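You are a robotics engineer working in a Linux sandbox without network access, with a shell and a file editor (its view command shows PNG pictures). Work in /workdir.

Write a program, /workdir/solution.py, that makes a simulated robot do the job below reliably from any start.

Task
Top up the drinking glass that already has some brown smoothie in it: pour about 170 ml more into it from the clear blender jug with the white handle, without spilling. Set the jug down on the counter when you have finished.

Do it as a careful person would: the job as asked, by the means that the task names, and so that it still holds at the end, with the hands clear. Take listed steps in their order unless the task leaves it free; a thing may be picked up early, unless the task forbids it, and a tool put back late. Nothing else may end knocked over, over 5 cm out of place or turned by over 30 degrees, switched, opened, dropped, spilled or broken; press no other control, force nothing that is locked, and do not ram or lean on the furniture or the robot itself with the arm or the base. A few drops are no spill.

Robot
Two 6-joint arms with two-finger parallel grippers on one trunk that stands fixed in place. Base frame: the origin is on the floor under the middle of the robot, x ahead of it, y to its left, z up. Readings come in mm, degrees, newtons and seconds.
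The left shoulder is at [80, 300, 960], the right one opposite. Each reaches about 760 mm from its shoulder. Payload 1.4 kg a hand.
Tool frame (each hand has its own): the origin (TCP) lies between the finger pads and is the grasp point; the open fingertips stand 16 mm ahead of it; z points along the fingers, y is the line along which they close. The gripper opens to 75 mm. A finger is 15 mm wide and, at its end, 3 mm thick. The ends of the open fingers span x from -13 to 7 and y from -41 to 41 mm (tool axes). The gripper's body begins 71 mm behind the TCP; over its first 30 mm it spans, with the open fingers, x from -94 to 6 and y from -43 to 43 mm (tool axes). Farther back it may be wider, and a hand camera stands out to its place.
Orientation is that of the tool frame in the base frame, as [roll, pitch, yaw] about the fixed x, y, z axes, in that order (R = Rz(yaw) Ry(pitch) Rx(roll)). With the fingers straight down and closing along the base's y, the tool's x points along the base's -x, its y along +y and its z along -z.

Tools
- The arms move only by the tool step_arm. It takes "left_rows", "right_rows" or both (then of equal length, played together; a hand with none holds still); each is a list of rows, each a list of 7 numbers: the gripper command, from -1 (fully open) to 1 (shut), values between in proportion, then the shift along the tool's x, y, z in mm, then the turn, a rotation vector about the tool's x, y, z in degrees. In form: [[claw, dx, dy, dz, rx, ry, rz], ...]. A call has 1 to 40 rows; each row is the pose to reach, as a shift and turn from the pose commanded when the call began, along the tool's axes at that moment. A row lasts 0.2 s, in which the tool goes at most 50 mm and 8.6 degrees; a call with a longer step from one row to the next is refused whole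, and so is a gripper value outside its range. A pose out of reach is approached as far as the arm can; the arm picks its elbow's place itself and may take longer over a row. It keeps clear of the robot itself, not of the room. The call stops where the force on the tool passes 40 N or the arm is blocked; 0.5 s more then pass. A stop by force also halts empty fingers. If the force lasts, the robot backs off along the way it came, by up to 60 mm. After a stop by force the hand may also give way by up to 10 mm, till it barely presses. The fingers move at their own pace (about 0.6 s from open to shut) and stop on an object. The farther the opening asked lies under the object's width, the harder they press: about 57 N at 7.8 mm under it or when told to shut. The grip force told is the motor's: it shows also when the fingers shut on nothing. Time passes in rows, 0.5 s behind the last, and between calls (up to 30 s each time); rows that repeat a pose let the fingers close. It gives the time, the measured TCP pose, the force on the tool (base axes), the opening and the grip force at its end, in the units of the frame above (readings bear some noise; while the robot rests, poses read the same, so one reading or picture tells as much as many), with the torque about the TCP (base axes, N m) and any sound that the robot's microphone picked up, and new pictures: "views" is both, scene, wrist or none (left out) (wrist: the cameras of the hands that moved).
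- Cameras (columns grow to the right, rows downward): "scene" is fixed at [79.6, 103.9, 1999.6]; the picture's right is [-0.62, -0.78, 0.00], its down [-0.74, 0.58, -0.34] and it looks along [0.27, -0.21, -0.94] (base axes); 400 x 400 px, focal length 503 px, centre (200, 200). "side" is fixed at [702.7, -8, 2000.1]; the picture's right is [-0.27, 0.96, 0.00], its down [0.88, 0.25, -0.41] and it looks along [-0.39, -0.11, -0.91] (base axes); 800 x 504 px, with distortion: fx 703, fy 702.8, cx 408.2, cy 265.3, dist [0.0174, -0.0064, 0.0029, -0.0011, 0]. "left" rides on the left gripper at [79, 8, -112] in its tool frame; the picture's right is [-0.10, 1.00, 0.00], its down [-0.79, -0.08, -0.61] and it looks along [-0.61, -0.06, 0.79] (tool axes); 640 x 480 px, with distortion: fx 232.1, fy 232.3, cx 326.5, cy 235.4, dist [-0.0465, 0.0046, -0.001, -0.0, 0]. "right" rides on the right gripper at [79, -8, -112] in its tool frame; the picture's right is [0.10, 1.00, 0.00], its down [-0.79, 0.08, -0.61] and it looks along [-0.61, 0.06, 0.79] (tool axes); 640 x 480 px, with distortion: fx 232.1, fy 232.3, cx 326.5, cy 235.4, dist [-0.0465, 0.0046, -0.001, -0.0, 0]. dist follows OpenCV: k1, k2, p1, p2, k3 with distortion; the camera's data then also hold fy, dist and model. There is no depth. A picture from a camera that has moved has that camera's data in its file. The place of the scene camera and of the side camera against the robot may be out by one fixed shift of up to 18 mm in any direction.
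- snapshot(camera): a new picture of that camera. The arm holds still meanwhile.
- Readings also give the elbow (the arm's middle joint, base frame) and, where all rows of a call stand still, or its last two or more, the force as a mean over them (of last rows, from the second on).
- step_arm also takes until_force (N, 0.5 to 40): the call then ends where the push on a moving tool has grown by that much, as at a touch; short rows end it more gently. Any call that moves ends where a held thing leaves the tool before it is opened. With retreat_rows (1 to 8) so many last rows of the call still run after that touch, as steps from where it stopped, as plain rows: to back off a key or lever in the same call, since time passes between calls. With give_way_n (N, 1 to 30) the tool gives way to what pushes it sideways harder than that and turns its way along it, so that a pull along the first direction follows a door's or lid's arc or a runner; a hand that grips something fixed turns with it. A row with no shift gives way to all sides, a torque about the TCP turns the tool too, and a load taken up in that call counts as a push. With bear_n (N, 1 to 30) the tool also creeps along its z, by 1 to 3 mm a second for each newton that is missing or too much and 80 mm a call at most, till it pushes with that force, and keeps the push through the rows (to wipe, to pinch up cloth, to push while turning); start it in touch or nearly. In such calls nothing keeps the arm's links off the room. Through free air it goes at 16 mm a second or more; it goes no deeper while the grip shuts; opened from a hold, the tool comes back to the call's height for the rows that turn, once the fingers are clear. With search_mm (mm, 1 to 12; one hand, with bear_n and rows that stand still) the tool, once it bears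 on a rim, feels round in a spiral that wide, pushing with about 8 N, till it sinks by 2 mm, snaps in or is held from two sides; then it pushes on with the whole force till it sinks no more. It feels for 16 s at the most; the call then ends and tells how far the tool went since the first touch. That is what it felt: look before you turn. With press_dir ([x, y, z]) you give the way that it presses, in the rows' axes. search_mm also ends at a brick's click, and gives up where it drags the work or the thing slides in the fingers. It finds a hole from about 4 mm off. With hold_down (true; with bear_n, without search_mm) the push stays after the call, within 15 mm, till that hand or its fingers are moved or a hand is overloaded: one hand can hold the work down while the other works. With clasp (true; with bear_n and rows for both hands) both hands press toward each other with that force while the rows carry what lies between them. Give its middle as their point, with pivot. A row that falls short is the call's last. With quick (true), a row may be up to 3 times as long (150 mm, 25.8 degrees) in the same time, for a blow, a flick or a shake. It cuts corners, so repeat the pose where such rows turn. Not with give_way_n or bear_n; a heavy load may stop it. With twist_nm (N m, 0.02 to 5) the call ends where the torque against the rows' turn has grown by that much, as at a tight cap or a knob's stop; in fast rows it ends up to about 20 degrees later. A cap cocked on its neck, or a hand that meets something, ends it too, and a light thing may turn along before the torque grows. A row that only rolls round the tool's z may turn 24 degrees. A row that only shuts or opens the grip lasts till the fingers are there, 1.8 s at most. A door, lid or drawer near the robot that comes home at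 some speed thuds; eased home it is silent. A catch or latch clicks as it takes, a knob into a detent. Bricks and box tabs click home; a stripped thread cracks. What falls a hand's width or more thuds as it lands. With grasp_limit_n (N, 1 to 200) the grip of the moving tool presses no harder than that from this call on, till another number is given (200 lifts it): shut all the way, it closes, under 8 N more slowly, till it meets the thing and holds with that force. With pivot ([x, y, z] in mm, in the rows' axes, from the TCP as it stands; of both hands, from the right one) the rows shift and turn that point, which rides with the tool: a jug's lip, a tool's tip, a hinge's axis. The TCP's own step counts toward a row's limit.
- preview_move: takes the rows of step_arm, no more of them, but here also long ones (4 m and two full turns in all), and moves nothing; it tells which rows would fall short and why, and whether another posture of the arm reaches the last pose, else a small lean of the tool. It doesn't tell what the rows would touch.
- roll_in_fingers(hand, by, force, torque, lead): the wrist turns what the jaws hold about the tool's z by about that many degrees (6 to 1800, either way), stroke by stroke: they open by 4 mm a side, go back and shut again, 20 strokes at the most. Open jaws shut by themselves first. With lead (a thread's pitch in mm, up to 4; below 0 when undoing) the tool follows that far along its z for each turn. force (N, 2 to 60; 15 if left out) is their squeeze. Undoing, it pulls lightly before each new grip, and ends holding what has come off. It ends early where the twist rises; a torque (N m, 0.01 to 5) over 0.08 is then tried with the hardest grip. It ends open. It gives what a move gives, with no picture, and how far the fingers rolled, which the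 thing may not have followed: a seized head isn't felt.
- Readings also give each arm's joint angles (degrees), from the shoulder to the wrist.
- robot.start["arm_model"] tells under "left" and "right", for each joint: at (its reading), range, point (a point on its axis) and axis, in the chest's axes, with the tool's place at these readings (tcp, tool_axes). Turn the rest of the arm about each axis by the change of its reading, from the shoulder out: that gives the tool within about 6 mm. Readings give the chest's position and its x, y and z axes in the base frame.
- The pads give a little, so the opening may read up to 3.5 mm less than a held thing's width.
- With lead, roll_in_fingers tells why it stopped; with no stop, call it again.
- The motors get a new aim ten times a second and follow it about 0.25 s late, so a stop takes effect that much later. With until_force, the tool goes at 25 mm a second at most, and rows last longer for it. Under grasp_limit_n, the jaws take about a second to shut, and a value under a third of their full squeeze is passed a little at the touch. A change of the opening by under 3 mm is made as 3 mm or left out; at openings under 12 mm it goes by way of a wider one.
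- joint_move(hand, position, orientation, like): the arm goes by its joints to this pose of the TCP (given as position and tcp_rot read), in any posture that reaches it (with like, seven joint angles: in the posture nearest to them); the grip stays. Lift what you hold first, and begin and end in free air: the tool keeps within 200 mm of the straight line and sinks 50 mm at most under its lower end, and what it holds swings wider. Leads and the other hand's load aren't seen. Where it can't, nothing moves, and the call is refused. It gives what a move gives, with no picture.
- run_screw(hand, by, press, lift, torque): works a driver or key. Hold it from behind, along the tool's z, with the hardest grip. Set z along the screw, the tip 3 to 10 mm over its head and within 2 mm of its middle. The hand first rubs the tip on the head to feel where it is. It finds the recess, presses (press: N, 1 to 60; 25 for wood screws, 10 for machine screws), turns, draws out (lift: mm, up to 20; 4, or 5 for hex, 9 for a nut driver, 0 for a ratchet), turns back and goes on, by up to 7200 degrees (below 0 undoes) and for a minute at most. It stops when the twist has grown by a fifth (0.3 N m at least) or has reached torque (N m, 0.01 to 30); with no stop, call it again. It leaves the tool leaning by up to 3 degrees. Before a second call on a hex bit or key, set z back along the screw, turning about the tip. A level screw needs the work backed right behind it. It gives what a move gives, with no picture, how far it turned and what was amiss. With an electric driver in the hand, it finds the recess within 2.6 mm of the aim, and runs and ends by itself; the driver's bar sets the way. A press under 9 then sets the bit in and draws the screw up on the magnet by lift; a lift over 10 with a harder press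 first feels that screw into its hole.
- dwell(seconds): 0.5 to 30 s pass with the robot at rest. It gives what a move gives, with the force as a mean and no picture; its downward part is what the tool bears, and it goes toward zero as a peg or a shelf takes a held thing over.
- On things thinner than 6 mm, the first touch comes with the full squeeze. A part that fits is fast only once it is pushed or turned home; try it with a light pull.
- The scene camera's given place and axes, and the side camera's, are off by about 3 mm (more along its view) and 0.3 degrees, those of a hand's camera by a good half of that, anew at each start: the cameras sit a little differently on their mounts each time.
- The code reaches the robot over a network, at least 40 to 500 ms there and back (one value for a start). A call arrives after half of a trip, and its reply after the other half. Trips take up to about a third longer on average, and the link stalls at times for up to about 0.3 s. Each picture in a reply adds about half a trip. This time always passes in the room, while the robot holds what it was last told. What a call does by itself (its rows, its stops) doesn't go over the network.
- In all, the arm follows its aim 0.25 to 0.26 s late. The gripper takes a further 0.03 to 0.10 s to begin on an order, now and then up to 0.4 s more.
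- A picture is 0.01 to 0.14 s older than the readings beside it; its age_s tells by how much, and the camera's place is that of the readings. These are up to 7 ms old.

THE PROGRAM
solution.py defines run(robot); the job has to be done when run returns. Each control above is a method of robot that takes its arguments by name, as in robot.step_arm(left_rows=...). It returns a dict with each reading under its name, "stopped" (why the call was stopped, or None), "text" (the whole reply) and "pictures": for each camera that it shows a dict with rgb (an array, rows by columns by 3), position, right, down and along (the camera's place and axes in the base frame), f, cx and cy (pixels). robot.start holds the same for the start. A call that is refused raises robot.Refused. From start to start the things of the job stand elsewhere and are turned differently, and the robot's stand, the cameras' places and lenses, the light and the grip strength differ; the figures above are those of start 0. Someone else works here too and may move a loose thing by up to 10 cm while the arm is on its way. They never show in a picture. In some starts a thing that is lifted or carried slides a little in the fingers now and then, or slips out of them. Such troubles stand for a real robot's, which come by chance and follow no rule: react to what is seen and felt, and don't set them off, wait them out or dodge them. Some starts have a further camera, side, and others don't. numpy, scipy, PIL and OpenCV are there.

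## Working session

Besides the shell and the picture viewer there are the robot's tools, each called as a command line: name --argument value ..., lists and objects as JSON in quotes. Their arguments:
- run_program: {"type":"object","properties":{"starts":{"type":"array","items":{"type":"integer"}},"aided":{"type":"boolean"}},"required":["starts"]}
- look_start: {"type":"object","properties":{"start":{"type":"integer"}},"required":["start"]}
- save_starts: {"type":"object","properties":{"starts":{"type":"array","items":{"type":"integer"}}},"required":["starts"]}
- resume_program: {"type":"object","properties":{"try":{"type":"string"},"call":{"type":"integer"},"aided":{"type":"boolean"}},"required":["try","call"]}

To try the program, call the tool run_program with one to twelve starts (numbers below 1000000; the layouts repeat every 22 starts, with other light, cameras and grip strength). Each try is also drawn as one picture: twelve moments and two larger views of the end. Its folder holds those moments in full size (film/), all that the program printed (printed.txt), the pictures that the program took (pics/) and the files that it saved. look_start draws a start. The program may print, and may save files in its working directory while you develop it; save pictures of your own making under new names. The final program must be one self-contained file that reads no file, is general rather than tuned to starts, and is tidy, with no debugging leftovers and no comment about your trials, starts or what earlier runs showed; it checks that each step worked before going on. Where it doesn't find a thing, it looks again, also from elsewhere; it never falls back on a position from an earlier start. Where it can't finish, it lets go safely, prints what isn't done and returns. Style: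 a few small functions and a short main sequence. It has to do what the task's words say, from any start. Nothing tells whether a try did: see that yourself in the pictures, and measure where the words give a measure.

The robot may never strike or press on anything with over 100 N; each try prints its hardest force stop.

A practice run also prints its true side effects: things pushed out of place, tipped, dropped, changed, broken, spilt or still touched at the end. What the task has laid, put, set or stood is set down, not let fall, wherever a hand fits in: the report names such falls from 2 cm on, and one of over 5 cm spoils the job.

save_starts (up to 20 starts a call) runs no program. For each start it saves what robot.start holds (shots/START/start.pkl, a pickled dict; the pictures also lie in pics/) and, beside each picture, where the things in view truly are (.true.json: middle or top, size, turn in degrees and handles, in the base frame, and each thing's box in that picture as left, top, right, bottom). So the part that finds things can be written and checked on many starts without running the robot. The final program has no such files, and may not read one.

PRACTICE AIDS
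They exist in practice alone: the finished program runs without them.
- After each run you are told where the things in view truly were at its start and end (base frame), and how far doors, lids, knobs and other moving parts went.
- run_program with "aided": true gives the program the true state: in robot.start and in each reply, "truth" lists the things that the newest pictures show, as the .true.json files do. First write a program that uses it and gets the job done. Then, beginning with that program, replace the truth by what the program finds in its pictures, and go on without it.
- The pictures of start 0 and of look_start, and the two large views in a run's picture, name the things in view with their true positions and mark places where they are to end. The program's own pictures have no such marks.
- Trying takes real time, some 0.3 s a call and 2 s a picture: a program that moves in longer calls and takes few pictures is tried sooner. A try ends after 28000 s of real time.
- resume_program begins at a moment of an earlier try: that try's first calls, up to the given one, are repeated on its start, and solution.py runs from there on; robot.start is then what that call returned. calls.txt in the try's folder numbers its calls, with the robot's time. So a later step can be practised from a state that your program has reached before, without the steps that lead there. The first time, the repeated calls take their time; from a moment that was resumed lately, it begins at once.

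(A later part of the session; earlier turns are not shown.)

```bash
cd /workdir; cat > lg.sh <<'E'
#!/bin/bash
# lg.sh RUNNO : condensed logs
for d in runs/$1_*; do echo "== $d"; awk '/ level /{n++; last2=last; last=$0; next} {if(n){print "  ("n" levels) " last2; print "  " last; n=0} print}' $d/log.txt | cut -c1-${2:-170} | sed 's/  */ /g'; done
E
chmod +x lg.sh; ./lg.sh 032
```

```text
== runs/032_start0
5 find 3 [0.22, 0.46] [756.4 323.9 77.7] 90.2 [434.7 71. ] 42.4 true yaw 111.0 tilt 0 [451.0, -132.0, 1063.0] [437. 62. 940.]
<run_path>.GiveUp: no hand can take the jug's handle and pour from here ['run', 'run', 'g', 'next_step'] [0.22, 0.46]
END 4.8
== runs/032_start10
5 find 3 [0.44, 0.53] [ 517. -162.4 3. ] 105.2 [561.4 89. ] 41.8 true yaw 2.0 tilt 0 [489.0, -174.0, 1063.0] [557. 82. 940.]
PLAN L+ p10 s0 POUR 20 (2.79)
11 find 3 [0.48, 0.53] [ 517. -162.8 2.5] 104.9 [561.3 89.3] 41.8 true yaw 2.0 tilt 0 [489.0, -174.0, 1063.0] [557. 82. 940.]
23 reach [0.48, 0.53] [ 518.9 -167.1 943.7] 0 true yaw 2.0 tilt 0 [489.0, -174.0, 1063.0]
24 check 0.31 gap 16.6 [ 0.2 -1. 0.2] [ 1.5 -3. 1.8] true yaw 2.0 tilt 2 [484.0, -175.0, 1064.0]
30 check 0.3 gap 17.0 [ 0.6 -0.3 -0. ] [ 1.1 -2.1 1.5] true yaw 0.0 tilt 1 [485.0, -182.0, 1100.0]
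35 check 0.31 gap 17.0 [ 0.2 -0.7 -1.3] [ 1.7 -0.6 -2.3] true yaw 21.0 tilt 3 [395.0, 18.0, 1100.0]
37 watch 0.51 True [562.2 90.1 940.3] 41.6
39 lip 0.51 tilt 2.8 3 guess [-68.7 -22.5 284. ] seen [-75.9 -21.6 283. ] true [-76.2 -12. 283.9]
41 lip 0.43 tilt 19.1 20 guess [-48.4 -15.2 265. ] seen [-48.9 -11.6 268.7] true [-48.5 -2. 264.1]
42 lip 0.34 tilt 41.5 41 guess [-22.1 -5. 213.9] seen [-21.1 -3.5 209. ] true [-20.6 -0.9 208.3]
44 lip 0.3 tilt 59.4 60 guess [ -6. -3. 152.6] seen [ -0. -5. 156.4] true [ -2.9 -1.2 152.2]
45 lip 0.3 tilt 61.0 62 guess [ 0.8 -5.1 141.6] seen [ 1.1 -4.7 140.9] true [ -2.5 1. 136.3]
 (17 levels) 60.1 level 80.3 ml 148 tilt 71.1 70.7 71 [ -7.2 1.2 147.5]
 66.2 level 79.1 ml 143 tilt 0.0 1.0 3 [-68.3 -29.3 266.7]
74 check 0.29 gap 16.6 [ 1.5 -6. 6.8] [ 0.7 -1.7 -2.2] true yaw 1.0 tilt 5 [490.0, -178.0, 1095.0]
87 find 3 [0.44, 0.52] [ 528.8 -160.7 13.8] 89.2 [561.3 89.1] 79.9 true yaw 13.0 tilt 0 [501.0, -176.0, 1063.0] [557. 82. 940.]
END 86.7
== runs/032_start21
5 find 3 [0.42, 0.47] [ 492.9 -145.7 83.9] 104.6 [628.3 173.3] 40.9 true yaw 82.0 tilt 0 [493.0, -170.0, 1063.0] [627. 173. 940.]
PLAN R+ p20 s0 turn 54 (4.08)
9 find 3 [0.39, 0.48] [ 493.9 -146.1 83.3] 104.4 [628.4 173.4] 41.3 true yaw 82.0 tilt 0 [493.0, -170.0, 1063.0] [627. 173. 940.]
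21 reach [0.55, 0.59] [ 495.9 -146.9 940.4] 81 true yaw 82.0 tilt 0 [493.0, -170.0, 1063.0]
23 check 0.36 gap 17.5 [ 4.5 -1.6 -1.4] [ 0.3 -2.8 -0.9] true yaw 82.0 tilt 2 [494.0, -173.0, 1063.0]
28 check 0.35 gap 16.7 [3. 1.1 2.9] [ 1.3 -4. -0.2] true yaw 82.0 tilt 2 [498.0, -172.0, 1100.0]
32 check 0.32 gap 16.7 [ 4. -1.9 2. ] [ 3.2 -4.3 -0.9] true yaw 55.0 tilt 2 [484.0, -170.0, 1100.0]
47 find 3 [0.41, 0.47] [ 501.5 -149.4 56.5] 104.3 [628.4 173.4] 41.0 true yaw 56.0 tilt 0 [491.0, -170.0, 1063.0] [627. 173. 940.]
PLAN L+ p3 s0 POUR 30 (2.87)
54 find 3 [0.44, 0.45] [ 502.3 -149.5 55.9] 104.3 [627.9 174. ] 40.6 true yaw 56.0 tilt 0 [491.0, -170.0, 1063.0] [627. 173. 940.]
70 reach [0.59, 0.61] [ 504.6 -153.7 941.7] 56 true yaw 56.0 tilt 0 [491.0, -170.0, 1063.0]
71 check 0.36 gap 16.0 [ 0.6 1.8 -1. ] [ 0.5 -3.3 1.9] true yaw 54.0 tilt 3 [491.0, -173.0, 1064.0]
<run_path>.Retry: the jug has left the fingers ['run', 'run', 'pick_up', 'move'] [0.61, 0.36]
END 76.2
== runs/032_start4
5 find 3 [0.4, 0.47] [ 535.1 -206.5 -28.4] 107.8 [677.5 62. ] 40.9 true yaw -27.0 tilt 0 [522.0, -184.0, 1063.0] [685. 74. 940.]
PLAN L+ p10 s25 turn 8 (4.58)
10 find 3 [0.43, 0.46] [ 535.7 -205.9 -28.5] 107.6 [677.6 61.8] 41.7 true yaw -27.0 tilt 0 [522.0, -184.0, 1063.0] [685. 74. 940.]
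22 reach [0.43, 0.45] [ 534.9 -200.8 945.7] -25 true yaw -27.0 tilt 0 [522.0, -184.0, 1063.0]
24 check 0.33 gap 16.6 [ 4.2 1.6 -0.5] [-0.1 -3.2 -0.7] true yaw -27.0 tilt 1 [520.0, -184.0, 1063.0]
29 check 0.3 gap 16.6 [2. 5.7 5.5] [ 4.9 -3.5 -1.2] true yaw -21.0 tilt 12 [522.0, -166.0, 1099.0]
32 check 0.32 gap 16.6 [6. 0.4 3. ] [ 8.7 -1.3 0.2] true yaw 11.0 tilt 8 [506.0, -173.0, 1101.0]
46 find 3 [0.44, 0.45] [ 523. -188.1 9.6] 108.0 [677.6 62. ] 41.0 true yaw 11.0 tilt 0 [507.0, -180.0, 1063.0] [685. 74. 940.]
PLAN L+ p3 s0 POUR 40 (3.17)
51 find 3 [0.46, 0.44] [ 523.8 -184.9 11.2] 107.9 [677.4 62. ] 41.6 true yaw 11.0 tilt 0 [507.0, -180.0, 1063.0] [685. 74. 940.]
66 reach [0.46, 0.51] [ 523.7 -188.6 944.3] 8 true yaw 11.0 tilt 0 [507.0, -180.0, 1063.0]
68 check 0.28 gap 17.0 [ 4. 0.6 -2.8] [ 0.6 -2.5 1.7] true yaw 10.0 tilt 3 [502.0, -182.0, 1064.0]
73 check 0.28 gap 17.0 [ 3.9 2.1 -1.8] [ 2.3 -2.5 1.1] true yaw 9.0 tilt 1 [506.0, -189.0, 1101.0]
77 check 0.35 gap 17.0 [ 3.9 1. -2.3] [ 1.2 -3.3 1.2] true yaw 41.0 tilt 2 [554.0, -42.0, 1092.0]
80 watch 0.3 True [675.4 60.9 941. ] 41.5
82 lip 0.42 tilt 3.4 1 guess [-57. -47.7 281.3] seen [-61. -50.4 295.5] true [-58.2 -48.9 273.7]
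84 lip 0.35 tilt 18.4 21 guess [-43.1 -25. 282.8] seen [-51.9 -27.5 287.8] true [-48.3 -25.8 259.1]
86 lip 0.37 tilt 39.4 42 guess [-18.7 -12.9 222.9] seen [-21.9 -8.8 224.3] true [-21.3 -13.6 193.7]
88 lip 0.26 tilt 61.6 62 guess [ -5.8 -4.3 163.2] seen [-11.3 -14.4 157.4] true [-12.2 -12.7 133.8]
89 lip 0.31 tilt 61.0 61 guess [ -4.5 -4.1 146.6] seen [ -7.7 0.4 144.2] true [ -5.8 -1.6 122.8]
90 lip 0.33 tilt 59.9 60 guess [ -4.7 -4.2 151.7] seen [ -5.1 -5.1 151.9] true [ -1.8 -6.7 130.2]
 (8 levels) 97.6 level 65.7 ml 89 tilt 68.0 68.1 68 [ -3.8 -7.8 125.9]
 104.1 level 41.2 ml -1 tilt 0.0 1.4 5 [-40.7 -50.5 266.1]
112 check 0.26 gap 17.0 [ 3.9 3.2 -2.5] [ 2.2 -3.2 1. ] true yaw 11.0 tilt 1 [506.0, -183.0, 1103.0]
125 find 3 [0.44, 0.46] [ 524.5 -198. 9. ] 104.2 [677.8 61.9] 50.9 true yaw 11.0 tilt 0 [509.0, -190.0, 1063.0] [685. 74. 940.]
END 125.4
```

```bash
cd /workdir && ls && wc -l src/*.py && cat src/a_base.py src/b_cam.py src/c_arm.py
```

```text
S.py
dbg.py
dev.py
devs.py
e1.py
e2.py
e3.py
e4.py
e5.py
e6.py
fit1.py
fit2.py
grid.py
hdr.py
kin0.py
lg.sh
lib.py
mk.sh
mont.py
mont2.py
p1.py
p10.py
p11.py
p12.py
p13.py
p14.py
p2.py
p3.py
p4.py
p5.py
p6.py
p7.py
p8.py
p9.py
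pf.py
pics
reg.py
runs
shots
show.py
solution.py
src
start0
t1.py
t2.py
t3.py
t4.py
t5.py
t6.py
t7.py
tab.py
v
x1.py
x2.py
x3.py
x4.py
x5.py
x6.py
x7.py
x7b.py
x8.py
  136 src/a_base.py
  106 src/b_cam.py
   75 src/c_arm.py
   79 src/d_plan.py
  187 src/e_see.py
  144 src/f_hold.py
  193 src/g_act.py
   35 src/h_main.py
  955 total
from collections import namedtuple
from itertools import product

import cv2
import numpy as np
from scipy.interpolate import CubicSpline
from scipy.optimize import least_squares
from scipy.spatial.transform import Rotation

EX, EY, EZ = np.eye(3)
FORWARD = np.array([[0, 0, 1.0], [0, 1, 0], [-1, 0, 0]])
SIDE = {"left": 1, "right": -1}
LOW = np.array([-148, -88, 16, -88, 2, -118.0])
HIGH = np.array([173, 118, 175, 88, 178, 118.0])
STIFFNESS = np.array([80, 80, 80, 10, 10, 10.0])
WRIST = np.array([166.3, 0, -44])
COUNTER = 940.0


class GiveUp(Exception):
    """The job cannot go on."""


class Retry(Exception):
    """A step did not work; look again and plan anew."""


def turn(axis, degrees):
    return cv2.Rodrigues(np.asarray(axis, float) * np.radians(degrees))[0]


def rotvec(R):
    return Rotation.from_matrix(R).as_rotvec(degrees=True)


def norm(v):
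    return np.linalg.norm(v, axis=-1)


def unit(v):
    return v / norm(v)[..., None]


def bearing(v):
    return np.degrees(np.arctan2(v[1], v[0]))


def heading(degrees):
    return np.array([np.cos(np.radians(degrees)), np.sin(np.radians(degrees)), 0])


def aim(yaw, pitch, roll=0):
    """Tool axes with the fingers pointing along yaw, dipped by pitch."""
    return turn(EZ, yaw) @ turn(EY, pitch) @ turn(EX, roll) @ FORWARD


def compose(a, b):
    """Pose b, given in the axes of pose a, in the axes that a is given in. A pose is (place, axes)."""
    return a[0] + a[1] @ b[0], a[1] @ b[1]


def undo(a):
    return -a[1].T @ a[0], a[1].T


def tilt_of(pose):
    return np.degrees(np.arccos(np.clip(pose[1][2, 2], -1, 1)))


def raised(pose, by):
    return pose[0] + by * EZ, pose[1]


def upright(x, y, yaw, lift=0.0):
    return np.array([x, y, COUNTER + lift]), turn(EZ, yaw)


def forward(side, q):
    """Tool place, tool axes, and shoulder, elbow and the two wrist points."""
    R = turn(EZ, -side * q[0])
    points = [np.array([60, 300.0 * side, 960]) + 20 * R[:, 0]]
    for angle, link in ((q[1], [0, 0, 264]), (q[2] - 90, [245, 0, 60]), (q[3], [74, 0, 0])):
        R = R @ turn(EY, angle)
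        points.append(points[-1] + R @ link)
    R = R @ turn(EZ, side * (q[4] - 90)) @ turn(EX, -side * q[5])
    return points[-1] + R @ WRIST, R @ FORWARD, np.array(points)


def inverse(side, p, R):
    """Joint angles for a tool pose; the elbow comes out straight where it is too far."""
    R = R @ FORWARD.T
    w = p - R @ WRIST - [60, 300.0 * side, 960]
    swing = np.arctan2(w[1], w[0])
    M = turn(EZ, -np.degrees(swing)) @ R
    pitch = np.arctan2(-M[2, 0], M[0, 0])
    r, z = np.hypot(w[0], w[1]) - 20 - 74 * np.cos(pitch), w[2] + 74 * np.sin(pitch)
    d, fore = np.hypot(r, z), np.hypot(245, 60)
    q2 = np.arctan2(r, z) - np.arccos(np.clip((264**2 + d**2 - fore**2) / (528 * d), -1, 1))
    q3 = np.arccos(np.clip((d**2 - 264**2 - fore**2) / (528 * fore), -1, 1)) + np.arctan2(60, 245)
    q5 = np.pi / 2 + side * np.arcsin(np.clip(M[1, 0], -1, 1))
    q6 = side * np.arctan2(M[1, 2], M[1, 1])
    return np.degrees([-side * swing, q2, q3, pitch - q2 - q3 + np.pi / 2, q5, q6])


def jacobian(side, q, point):
    """Motion of a point on the tool (mm) and turn of the tool for one radian at each joint."""
    _, R, points = forward(side, q)
    base = turn(EZ, -side * q[0])
    up = base @ turn(EY, q[1] + q[2] + q[3] - 90) @ EZ
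    axes = np.array([-side * EZ, base[:, 1], base[:, 1], base[:, 1], side * up, -side * R[:, 2]])
    origins = np.vstack([[60, 300.0 * side, 960], points, points[3]])
    return np.hstack([np.cross(axes, point - origins), axes]).T


def sag(side, q, centre):
    """Degrees that each joint gives for one newton of load at this point of the tool."""
    p, R, _ = forward(side, q)
    return -np.degrees(jacobian(side, q, p + R @ centre)[2] / 1000 / STIFFNESS)


def slack(q):
    """Degrees left to the nearest joint limit."""
    return min((q - LOW).min(), (HIGH - q).min())


def strides(a, b, step=40):
    """How many moves of about this length lead from pose a to pose b."""
    return int(max(norm(b[0] - a[0]), 3 * norm(rotvec(b[1] @ a[1].T))) / step) + 1


def between(a, b, count):
    """Poses along the straight way from pose a (left out) to pose b."""
    spin = rotvec(b[1] @ a[1].T)
    return [(a[0] + (b[0] - a[0]) * t, turn(spin, t) @ a[1]) for t in np.arange(1, count + 1) / count]


def snap(robot, camera):
    return robot.snapshot(camera=camera)["pictures"][camera]


def project(pic, points):
    d = np.asarray(points) - pic["position"]
    z = np.maximum(d @ pic["along"], 0.2 * norm(d))
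    x, y = d @ pic["right"] / z, d @ pic["down"] / z
    k1, k2, p1, p2, k3 = pic.get("dist", np.zeros(5))
    r = x * x + y * y
    x, y = x * k + 2 * p1 * x * y + p2 * (r + 2 * x * x), y * k + p1 * (r + 2 * y * y) + 2 * p2 * x * y
    return np.stack([pic["cx"] + pic["f"] * x, pic["cy"] + pic.get("fy", pic["f"]) * y], -1)


def sample(image, uv):
    flat = uv.astype(np.float32).reshape(-1, uv.shape[-2], 2)
    out = cv2.remap(image, flat, None, cv2.INTER_LINEAR, borderMode=cv2.BORDER_REPLICATE)
    return out.reshape(uv.shape[:-1] + image.shape[2:])


def in_view(pic, uv):
    """Pixels that lie in the picture and, for a hand's camera, beside the gripper."""
    u, v = uv[..., 0], uv[..., 1]
    height, width = pic["rgb"].shape[:2]
    ok = (u > 2) & (u < width - 3) & (v > 2) & (v < height - 3)
    return ok & (sample(pic["gripper"], uv) == 0) if "gripper" in pic else ok


def gripper_mask(pic, p, R, gap):
    mask = np.zeros(pic["rgb"].shape[:2], np.uint8)
    mask[296:, 140:510] = 255
    finger = np.array([(8, -1, 17), (-13, -1, 17), (8, 4, 17), (8, -1, -71), (8, 24, -62), (-60, -1, -40)])
    for sign in (1, -1):
        corners = p + (finger + [0, gap / 2, 0]) * [1, sign, 1] @ R.T
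        cv2.fillConvexPoly(mask, cv2.convexHull(project(pic, corners).astype(np.int32)), 255)
    return cv2.dilate(mask, np.ones((7, 7), np.uint8))


def displaced(pic, error):
    R = turn(error[3:], 1)
    eye, (p, tool) = pic["position"] + error[:3], pic["tool"]
    axes = {k: R @ pic[k] for k in ("right", "down", "along")}
    return dict(pic, position=eye, tool=(eye + R @ (p - pic["position"]), R @ tool), **axes)


def blur(image, sigma):
    return cv2.GaussianBlur(image, (0, 0), sigma)


CELL = 1.5
MAP_CORNER = np.array([300.0, -600.0])
MAP = np.dstack([*np.mgrid[300:1050:CELL, -600:600:CELL], np.full((500, 800), COUNTER)])


def speckles(pic):
    """The counter's pattern as seen from above, and where the picture shows it well."""
    uv, reach = project(pic, MAP), norm(MAP - pic["position"])
    ok = in_view(pic, uv) & (reach**2 < 7 * pic["f"] * (pic["position"][2] - COUNTER))
    flat = sample(np.log(cv2.cvtColor(pic["rgb"], cv2.COLOR_RGB2GRAY) + np.float32(10)), uv)
    flat = blur(flat, 1.3 if "gripper" in pic else 0.7) - blur(flat, 4)
    return flat / np.sqrt(blur(flat * flat, 6) + 1e-4) * ok, ok


def match_speckles(reference, pic, search, half=14):
    """Places on the counter as the picture has them, and as the reference has them."""
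    flat, ok = speckles(pic)
    ok = cv2.erode((ok & reference[1]).astype(np.uint8), np.ones((2 * half - 3,) * 2, np.uint8))
    pairs = []
    for i, j in (np.argwhere(ok[half:-half:half, half:-half:half]) + 1) * half:
        i0, j0 = max(0, i - half - search), max(0, j - half - search)
        area = reference[0][i0:i + half + search + 1, j0:j + half + search + 1]
        c = cv2.matchTemplate(area, flat[i - half:i + half + 1, j - half:j + half + 1], cv2.TM_CCOEFF_NORMED)
        a, b = np.unravel_index(c.argmax(), c.shape)
        if c[a, b] > 0.4 and 0 < a < c.shape[0] - 1 and 0 < b < c.shape[1] - 1:
            pairs.append((i, j, i0 + half + a + peak(*c[a - 1:a + 2, b]), j0 + half + b + peak(*c[a, b - 1:b + 2])))
    pairs = np.reshape(pairs, (-1, 2, 2)) * CELL + MAP_CORNER
    return pairs[:, 0], pairs[:, 1]


def peak(left, middle, right):
    return 0.5 * (left - right) / (left - 2 * middle + right - 1e-9)


def register(reference, pic, error):
    """How far a hand's camera truly lies from its reading, by the counter's pattern; None if unseen."""
    for search in (40, 10, 4):
        guess = displaced(pic, error)
        seen, true = match_speckles(reference, guess, search)
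        if len(seen) < 12:
            return None
        _, good = cv2.findHomography(seen, true, cv2.RANSAC, 4 if search > 20 else 2.5, maxIters=4000)
        if good is None:
            return None
        good = good.ravel() > 0
        rays = (np.c_[seen, np.full(len(seen), COUNTER)] - guess["position"])[good] @ turn(error[3:], 1)

        def misfit(e, start=error):
            r, eye = rays @ turn(e[3:], 1).T, pic["position"] + e[:3]
            hits = (eye + r * (COUNTER - eye[2]) / r[:, 2:])[:, :2]
            return np.r_[(hits - true[good]).ravel(), (e - start) / [15, 15, 15, 5, 5, 5]]

        error = least_squares(misfit, error, loss="soft_l1").x
    return error if good.sum() >= 30 and norm(error[:3]) < 50 and norm(error[3:]) < 15 else None


class Arm:
    """One arm. Poses are true ones, in the scene camera's frame; joint angles are readings."""

    SPREAD = np.array([0.6, 0.5, 0.6, 2, 1.5, 2.5, 2, 2, 2, 12, 9, 4])

    def __init__(self, robot, name, reference):
        self.robot, self.name, self.side, self.reference, self.other = robot, name, SIDE[name], reference, None
        self.read(robot.start)
        self.goal, self.weight, self.centre, self.trim = self.q.copy(), 0.0, np.zeros(3), np.zeros(6)
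        self.model, self.records = np.zeros(12), []
        self.place(robot.start["pictures"][name])

    def read(self, reply):
        self.q = np.delete(reply[self.name + "_joint angles"], 2)
        self.gap, self.time = reply[self.name + "_finger_gap"], reply["t"]

    def pose(self, q=None):
        """The model holds the errors of the six joints, of the tool's place and of the shoulder's."""
        p, R, _ = forward(self.side, (self.q if q is None else q) + self.model[:6])
        return p + R @ self.model[6:9] + self.model[9:], R

    def joints(self, p, R):
        return inverse(self.side, p - R @ self.model[6:9] - self.model[9:], R) - self.model[:6]

    def go(self, goal, weight=None):
        """Go to these joint angles, aiming as much higher as the load pulls the arm down."""
        self.goal, self.weight = goal, self.weight if weight is None else weight
        command = np.clip(goal - self.weight * sag(self.side, goal, self.centre) + self.trim, LOW + 1, HIGH - 1)
        p, R, _ = forward(self.side, command)
        angles = Rotation.from_matrix(R).as_euler("xyz", degrees=True)
        try:
            reply = self.robot.joint_move(hand=self.name, position=p.tolist(), orientation=angles.tolist(),
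                                          like=np.insert(command, 2, 0).tolist())
            self.read(reply)
        except self.robot.Refused as refusal:
            reply = {"stopped": str(refusal)}
        if reply["stopped"]:
            self.goal = self.q.copy()
            raise Retry(f"the {self.name} arm did not get there: {reply['stopped']}")

    def line(self, p, R, step=40):
        here = self.pose(self.goal)
        for pose in between(here, (p, R), strides(here, (p, R), step)):
            self.go(self.joints(*pose))

    def settle(self):
        self.trim = self.trim + 0.8 * (self.goal - self.q)
        self.go(self.goal)

    def grip(self, claw):
        self.read(self.robot.step_arm(**{self.name + "_rows": [[claw, 0, 0, 0, 0, 0, 0]] * 5}))

    def look(self, anew=True):
        return self.place(snap(self.robot, self.name), anew)

    def place(self, pic, anew=True):
        """The picture with its camera where it truly is: by the model, or anew by the counter's pattern."""
        p, R, _ = forward(self.side, self.q)
        pic = dict(pic, tool=(p, R), gripper=gripper_mask(pic, p, R, self.gap))
        J = jacobian(self.side, self.q, pic["position"])
        effect = np.block([[np.radians(J[:3]), R, np.eye(3)], [J[3:], np.zeros((3, 6))]])
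        for nod in (0, 3, -3, 6, -6) if anew else ():
            error = register(self.reference, pic, effect @ self.model + np.r_[0, 0, 0, nod * pic["right"]])
            if error is not None:
                self.learn(effect, error)
                return dict(displaced(pic, error), placed=True)
        return dict(displaced(pic, effect @ self.model), placed=False)

    def learn(self, effect, error):
        def misfit(model):
            return np.r_[np.ravel([(e @ model - seen) / np.repeat([1.5, 0.3], 3) for e, seen in self.records]),
                         model / self.SPREAD]

        self.records.append((effect, error))
        self.model = least_squares(misfit, self.model, loss="soft_l1").x
```

```bash
cd /workdir && cat src/d_plan.py src/e_see.py
```

```text
HAND_BALLS = np.array([[-3, 32, 4, 14], [-3, -32, 4, 14], [-22, 28, -32, 28], [-22, -28, -32, 28],
                       [-18, 22, -85, 32], [-18, -22, -85, 32], [-70, 22, -85, 32], [-70, -22, -85, 32],
                       [-44, 0, -125, 42], [-44, 0, -170, 58], [85, 0, -118, 22], [40, 0, -118, 14]], float)
JUG_BALLS = np.array([[0, 0, 40, 62], [0, 0, 110, 64], [0, 0, 195, 80], [-90, 0, 200, 38], [-85, 0, 125, 38]], float)
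GLASS_TOP, GLASS_RADIUS = COUNTER + 114, 42.0
JUG_HEIGHT = 245.0


def placed(pose, body):
    return np.c_[pose[0] + body[:, :3] @ pose[1].T, body[:, 3]]


def balls(arm, q):
    """The arm as balls: x, y, z, radius."""
    _, elbow, wrist, _ = forward(arm.side, q)[2]
    return np.vstack([placed(arm.pose(q), HAND_BALLS), np.c_[np.linspace(elbow, wrist, 5), [50, 42, 42, 42, 50]]])


def glass_post(glass):
    """The glass as an upright post: x, y, radius, top."""
    return [(*glass[:2], GLASS_RADIUS + 2, GLASS_TOP)]


def all_posts(things):
    place, spout, top = things.jug[:2], heading(things.jug[2])[:2], COUNTER + JUG_HEIGHT
    return [(*(place + 5 * spout), 71, top), (*(place - 95 * spout), 35, top)] + glass_post(things.glass)


def post_room(body, posts):
    x, y, z, r = body.T
    return min(((np.hypot(np.maximum(np.hypot(x - px, y - py) - size, 0), np.maximum(z - top, 0)) - r).min()
                for px, py, size, top in posts), default=np.inf)


def ball_room(body, other):
    return (norm(body[:, None, :3] - other[:, :3]) - body[:, 3:] - other[:, 3]).min()


def clearance(body, posts, other):
    """Least room between these balls and low things on the counter, upright things, and other balls."""
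    x, _, z, r = body.T
    low = (np.hypot(np.maximum(320 - x, 0), np.maximum(z - COUNTER - 45, 0)) - r).min()
    return min(low, post_room(body, posts), ball_room(body, other) - 10)


def route(arm, target, posts, other):
    """Corners of a free way through joint space."""
    start = arm.goal
    need = min(25, *(clearance(balls(arm, q), posts, other) - 3 for q in (start, target)))

    def free(a, b):
        steps = np.linspace(a, b, int(abs(b - a).max() / 3) + 2)[1:]
        return all(clearance(balls(arm, q), posts, other) > need for q in steps)

    if free(start, target):
        return [target]
    random = np.random.default_rng(0)
    for attempt in range(600):
        shares = (0.5,) if attempt < 150 else (0.15, 0.85)
        away = np.array([0, -20, -15, 0, 0, 0]) + random.normal(0, [10, 15, 15, 15, 15, 5]) * min(2, 0.5 + attempt / 60)
        corners = [np.clip(start + (target - start) * s + away, LOW + 5, HIGH - 5) for s in shares] + [target]
        if all(free(a, b) for a, b in zip([start] + corners, corners)):
            return corners
    raise GiveUp(f"no free way for the {arm.name} arm")


def travel(arm, target, posts, load=()):
    """Move an empty hand round the things, the other arm and what that holds."""
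    if abs(target - arm.goal).max() > 0.1:
        arm.trim = np.zeros(6)
        for corner in route(arm, target, posts, np.vstack([balls(arm.other, arm.other.q), *load])):
            for q in np.linspace(arm.goal, corner, int(abs(corner - arm.goal).max() / 35) + 2)[1:]:
                arm.go(q)


def rest_pose(arm, view=0):
    """Drawn back from the counter, looking over it in one of several ways."""
    x, y, z, yaw, pitch = ((250, 285, 1150, -10, 36), (275, 250, 1230, -10, 48), (260, 380, 1190, -22, 42))[view % 3]
    return inverse(arm.side, np.array([x, y * arm.side, z]), aim(yaw * arm.side, pitch))
HANDLE_KNOTS = np.array([(-67, 230), (-82, 232), (-96.5, 228), (-107, 216), (-113.4, 200), (-115.2, 180), (-113, 160.5),
                         (-108.2, 141), (-101.7, 123), (-92, 107), (-79, 95), (-60, 85)])
HANDLE_CURVE = CubicSpline(np.arange(12), np.insert(HANDLE_KNOTS, 1, 0, axis=1))
HANDLE, HANDLE_WAY = HANDLE_CURVE(np.arange(0.5, 10.6, 0.5)), unit(HANDLE_CURVE(np.arange(0.5, 10.6, 0.5), 1))
JUG_SHAPE = (45.3, 49.3, 0.064)
GLASS_SHAPE = (7.3, 30.0, 0.09)
Things = namedtuple("Things", "jug level glass depth")


def radius(shape, z):
    """Inner radius of a vessel; shape is its floor's height, the radius there and the wall's slope."""
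    return shape[1] + shape[2] * (z - shape[0])


def volume(shape, level):
    """Millilitres in an upright vessel."""
    a, b = shape[1], radius(shape, level)
    return np.pi * (level - shape[0]) * (a * a + a * b + b * b) / 3000


def wall(shape, angles, z):
    r = radius(shape, z)
    return np.stack(np.broadcast_arrays(r * np.cos(angles), r * np.sin(angles), z), -1)


def arc(shape, angles, height):
    """Points along a vessel's wall at height(angle), and their way there."""
    here, ahead = (wall(shape, a, height(a)) for a in (angles, angles + 0.01))
    return np.c_[here, unit(ahead - here)]


def column_outline(eye, up, level, shape=JUG_SHAPE):
    """Outline of the smoothie in a vessel's own axes: sides, floor, and the surface's near and far edge."""
    def surface(angles):
        lean = up[0] * np.cos(angles) + up[1] * np.sin(angles)
        return np.maximum((level - lean * radius(shape, 0)) / (up[2] + shape[2] * lean), shape[0])

    facing, fan = np.arctan2(eye[1], eye[0]), np.linspace(-0.8, 0.8, 9)
    half = np.arccos(min(radius(shape, level) / np.hypot(*eye[:2]), 0.7))
    angles = facing + np.repeat([half, -half], 6)
    z = shape[0] + (surface(angles) - shape[0]) * np.tile(np.linspace(0.08, 0.92, 6), 2)
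    sides = wall(shape, angles, z)
    return np.vstack([np.c_[sides, wall(shape, angles, z + 1) - sides],
                      arc(shape, facing + fan * half, lambda _: shape[0]),
                      arc(shape, facing + fan * half, surface),
                      arc(shape, facing + np.pi + fan * (np.pi - half), surface)])


def handle_outline(eye, *_):
    out = unit(np.cross(HANDLE_WAY, HANDLE - eye))
    out = out * np.hypot(7 * norm(out[:, ::2]), 10 * out[:, 1])[:, None]
    return np.vstack([np.c_[HANDLE + out, HANDLE_WAY], np.c_[HANDLE - out, HANDLE_WAY]])


def jug_outline(eye, up, level):
    return np.vstack([handle_outline(eye), column_outline(eye, up, level)])


def held_outline(eye, _, level):
    """The jug's outline without the surface, which may lean."""
    return jug_outline(eye, EZ, level)[:-18]


def glass_outline(eye, up, level):
    angles = np.arange(14) * np.pi / 7 + np.arctan2(eye[1], eye[0])
    rim = arc((0, GLASS_RADIUS, 0), angles, lambda _: GLASS_TOP - COUNTER)
    return np.vstack([column_outline(eye, up, level, GLASS_SHAPE), rim])


def colours(pic):
    """Brightness and redness, on a log scale."""
    if "colours" not in pic:
        image = blur(np.log(pic["rgb"] + np.float32(8)), 0.7)
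        pic["colours"] = np.dstack([image.mean(2), 1.5 * (image[..., 0] - image[..., 2])])
    return pic["colours"]


def draw(pic, outline, pose, level):
    """Pixels of an outline, and its way there."""
    p, R = pose
    lines = outline((pic["position"] - p) @ R, R[2], level)
    uv = project(pic, p + lines[:, :3] @ R.T)
    return uv, project(pic, p + (lines[:, :3] + lines[:, 3:]) @ R.T) - uv


def edges(pic, uv, way, reach):
    """Edge strength across an outline, at steps of half a pixel out to reach pixels; and the way across."""
    across, steps = unit(way)[:, ::-1] * [1, -1], np.arange(-2 * reach - 2, 2 * reach + 3) / 2
    along = np.linspace(-4.5, 4.5, 7)[:, None, None] * way[:, None, None]
    spots = uv[:, None, None] + along + steps[:, None] * across[:, None, None]
    band = sample(colours(pic), spots).mean(1)
    strength = np.tanh(norm(band[:, 4:] - band[:, :-4]) / 0.15)
    seen = in_view(pic, spots[:, 3, 2:-2])
    usual = (strength * seen).sum(1, keepdims=True) / (seen.sum(1, keepdims=True) + 1e-6)
    return (strength - usual) * seen, across


def fit(pics, outline, pose, level, spread, pivot=np.zeros(3), reach=40):
    """Lay an outline on the pictures' edges. Spread: likely change of place, turn about pivot, and level."""
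    def state(x):
        R = turn(x[3:6], 1)
        return compose(pose, (x[:3] + pivot - R @ pivot, R)), level + x[6]

    random, x, spread = np.random.default_rng(0), np.zeros(7), np.array(spread) + 1e-4
    for scale in (1, 0.4, 0.15):
        tables, slopes = [], []
        for pic in pics:
            uv, way = draw(pic, outline, *state(x))
            table, across = edges(pic, uv, way, reach)
            moved = np.array([draw(pic, outline, *state(x + d))[0] for d in 0.1 * np.eye(7)])
            tables.append(table)
            slopes.append(20 * ((moved - uv) * across).sum(2))
        table, slope = np.vstack(tables), np.hstack(slopes)
        step, cover = np.zeros(7), np.diag(spread * scale) ** 2
        for soft in (6 * scale, 4 * scale, 3 * scale, 2 * scale, 1 * scale, 0.1):
            tries = random.multivariate_normal(step, cover, 800)
            spots = np.dstack(np.broadcast_arrays(tries @ slope + 2 * reach, np.arange(len(table))))
            scores = sample(cv2.GaussianBlur(table, (25, 1), soft), spots).sum(1)
            best = tries[np.argsort((((x + tries) / spread) ** 2).sum(1) / 4 - scores)[:30]]
            step, cover = best.mean(0), 1.5 * np.cov(best.T) + 0.03 * cover
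        x = x + step
    return (*state(x), scores.max() / max(20, table.any(1).sum()))


def brownness(pic):
    """How much darker and redder than the counter each pixel is, from 0 to 1."""
    near = MAP[100:330:5, 150:650:5]
    uv = project(pic, near)
    good = in_view(pic, uv) & (norm(near - pic["position"]) < 3.2 * (pic["position"][2] - COUNTER))
    light, red = np.moveaxis(colours(pic) - np.median(sample(blur(colours(pic), 2), uv)[good], 0), -1, 0)
    return np.clip(red / 0.3, 0, 1) * np.clip((-light - 0.1) / 0.4, 0, 1)


def column_map(pics, shape, level):
    """For places on the counter, how well a brown column there fits all the pictures."""
    places, total, count = MAP[50:350:4, 100:700:4], 0, 0.3
    r, middle = radius(shape, level), places + EZ * (shape[0] + level) / 2
    for pic in pics:
        brown = blur(brownness(pic), 1)
        view = unit(middle - pic["position"])
        right = unit(np.cross(view, EZ))
        up = np.cross(right, view)
        up = up * ((level - shape[0]) / 2 * up[..., 2:] + r * abs(view[..., 2:]))

        def mean(spots):
            return np.mean([sample(brown, project(pic, middle + a * r * right + b * up)) for a, b in spots], 0)

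        inside = mean([(a, b) for a in (-0.75, -0.3, 0.3, 0.75) for b in (-0.5, 0, 0.5)])
        outside = mean([(1.35, 0), (-1.35, 0), (1.3, -0.6), (-1.3, -0.6), (0.5, -1.5), (-0.5, -1.5)])
        seen = in_view(pic, project(pic, middle))
        total, count = total + seen * np.log(0.15 + inside * (1 - outside) ** 2), count + seen
    return places, np.exp((total + 0.3 * np.log(0.15)) / count) * (count > 2)


def handle_scores(pics, p):
    """For each way that the spout may point, how well the handle's outline meets edges."""
    yaws, scores = np.arange(0, 360, 3), np.zeros(120)
    for i, yaw in enumerate(yaws):
        for pic in pics:
            table = edges(pic, *draw(pic, handle_outline, (p, turn(EZ, yaw)), 0), 8)[0]
            scores[i] += table[:, 14:19].max(1).mean()
    return yaws, scores


def find_things(pics):
    """The jug and the glass, or None where the pictures do not show both well."""
    places, scores = column_map(pics, JUG_SHAPE, 102)
    jug = (places[np.unravel_index(scores.argmax(), scores.shape)], np.eye(3))
    jug, level, _ = fit(pics, column_outline, jug, 102, [15, 15, 0, 0, 0, 0, 12])
    yaws, scores = handle_scores(pics, jug[0])
    jug, level, good = fit(pics, jug_outline, (jug[0], turn(EZ, yaws[scores.argmax()])), level, [5, 5, 0, 0, 0, 4, 4])
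    places, scores = column_map(pics, GLASS_SHAPE, 45)
    scores[norm(places - jug[0]) < 100] = 0
    glass = (places[np.unravel_index(scores.argmax(), scores.shape)], np.eye(3))
    glass, depth, fair = fit(pics, glass_outline, glass, 45, [10, 10, 0, 0, 0, 0, 12])
    return Things(np.r_[jug[0][:2], bearing(jug[1][:, 0])], level, glass[0], depth) if min(good, fair) > 0.2 else None


def glass_level(before, pic, glass, start):
    """Level in the glass: how far up its far wall has turned brown since the picture before."""
    z = np.arange(start - 8, GLASS_TOP - COUNTER, 0.25)
    angles = np.radians(bearing(glass - pic["position"]) + np.linspace(-55, 55, 23))
    uv = project(pic, glass + wall(GLASS_SHAPE, angles, z[:, None]))
    now, then = sample(colours(pic), uv), sample(colours(before), uv)
    brown = np.median(then[z < start - 2], (0, 1))
    turned = np.mean(norm(now - brown) < norm(now - then), 1)
    return z[np.cumsum(np.where(z < start, 1, turned) - 0.5).argmax()]
```

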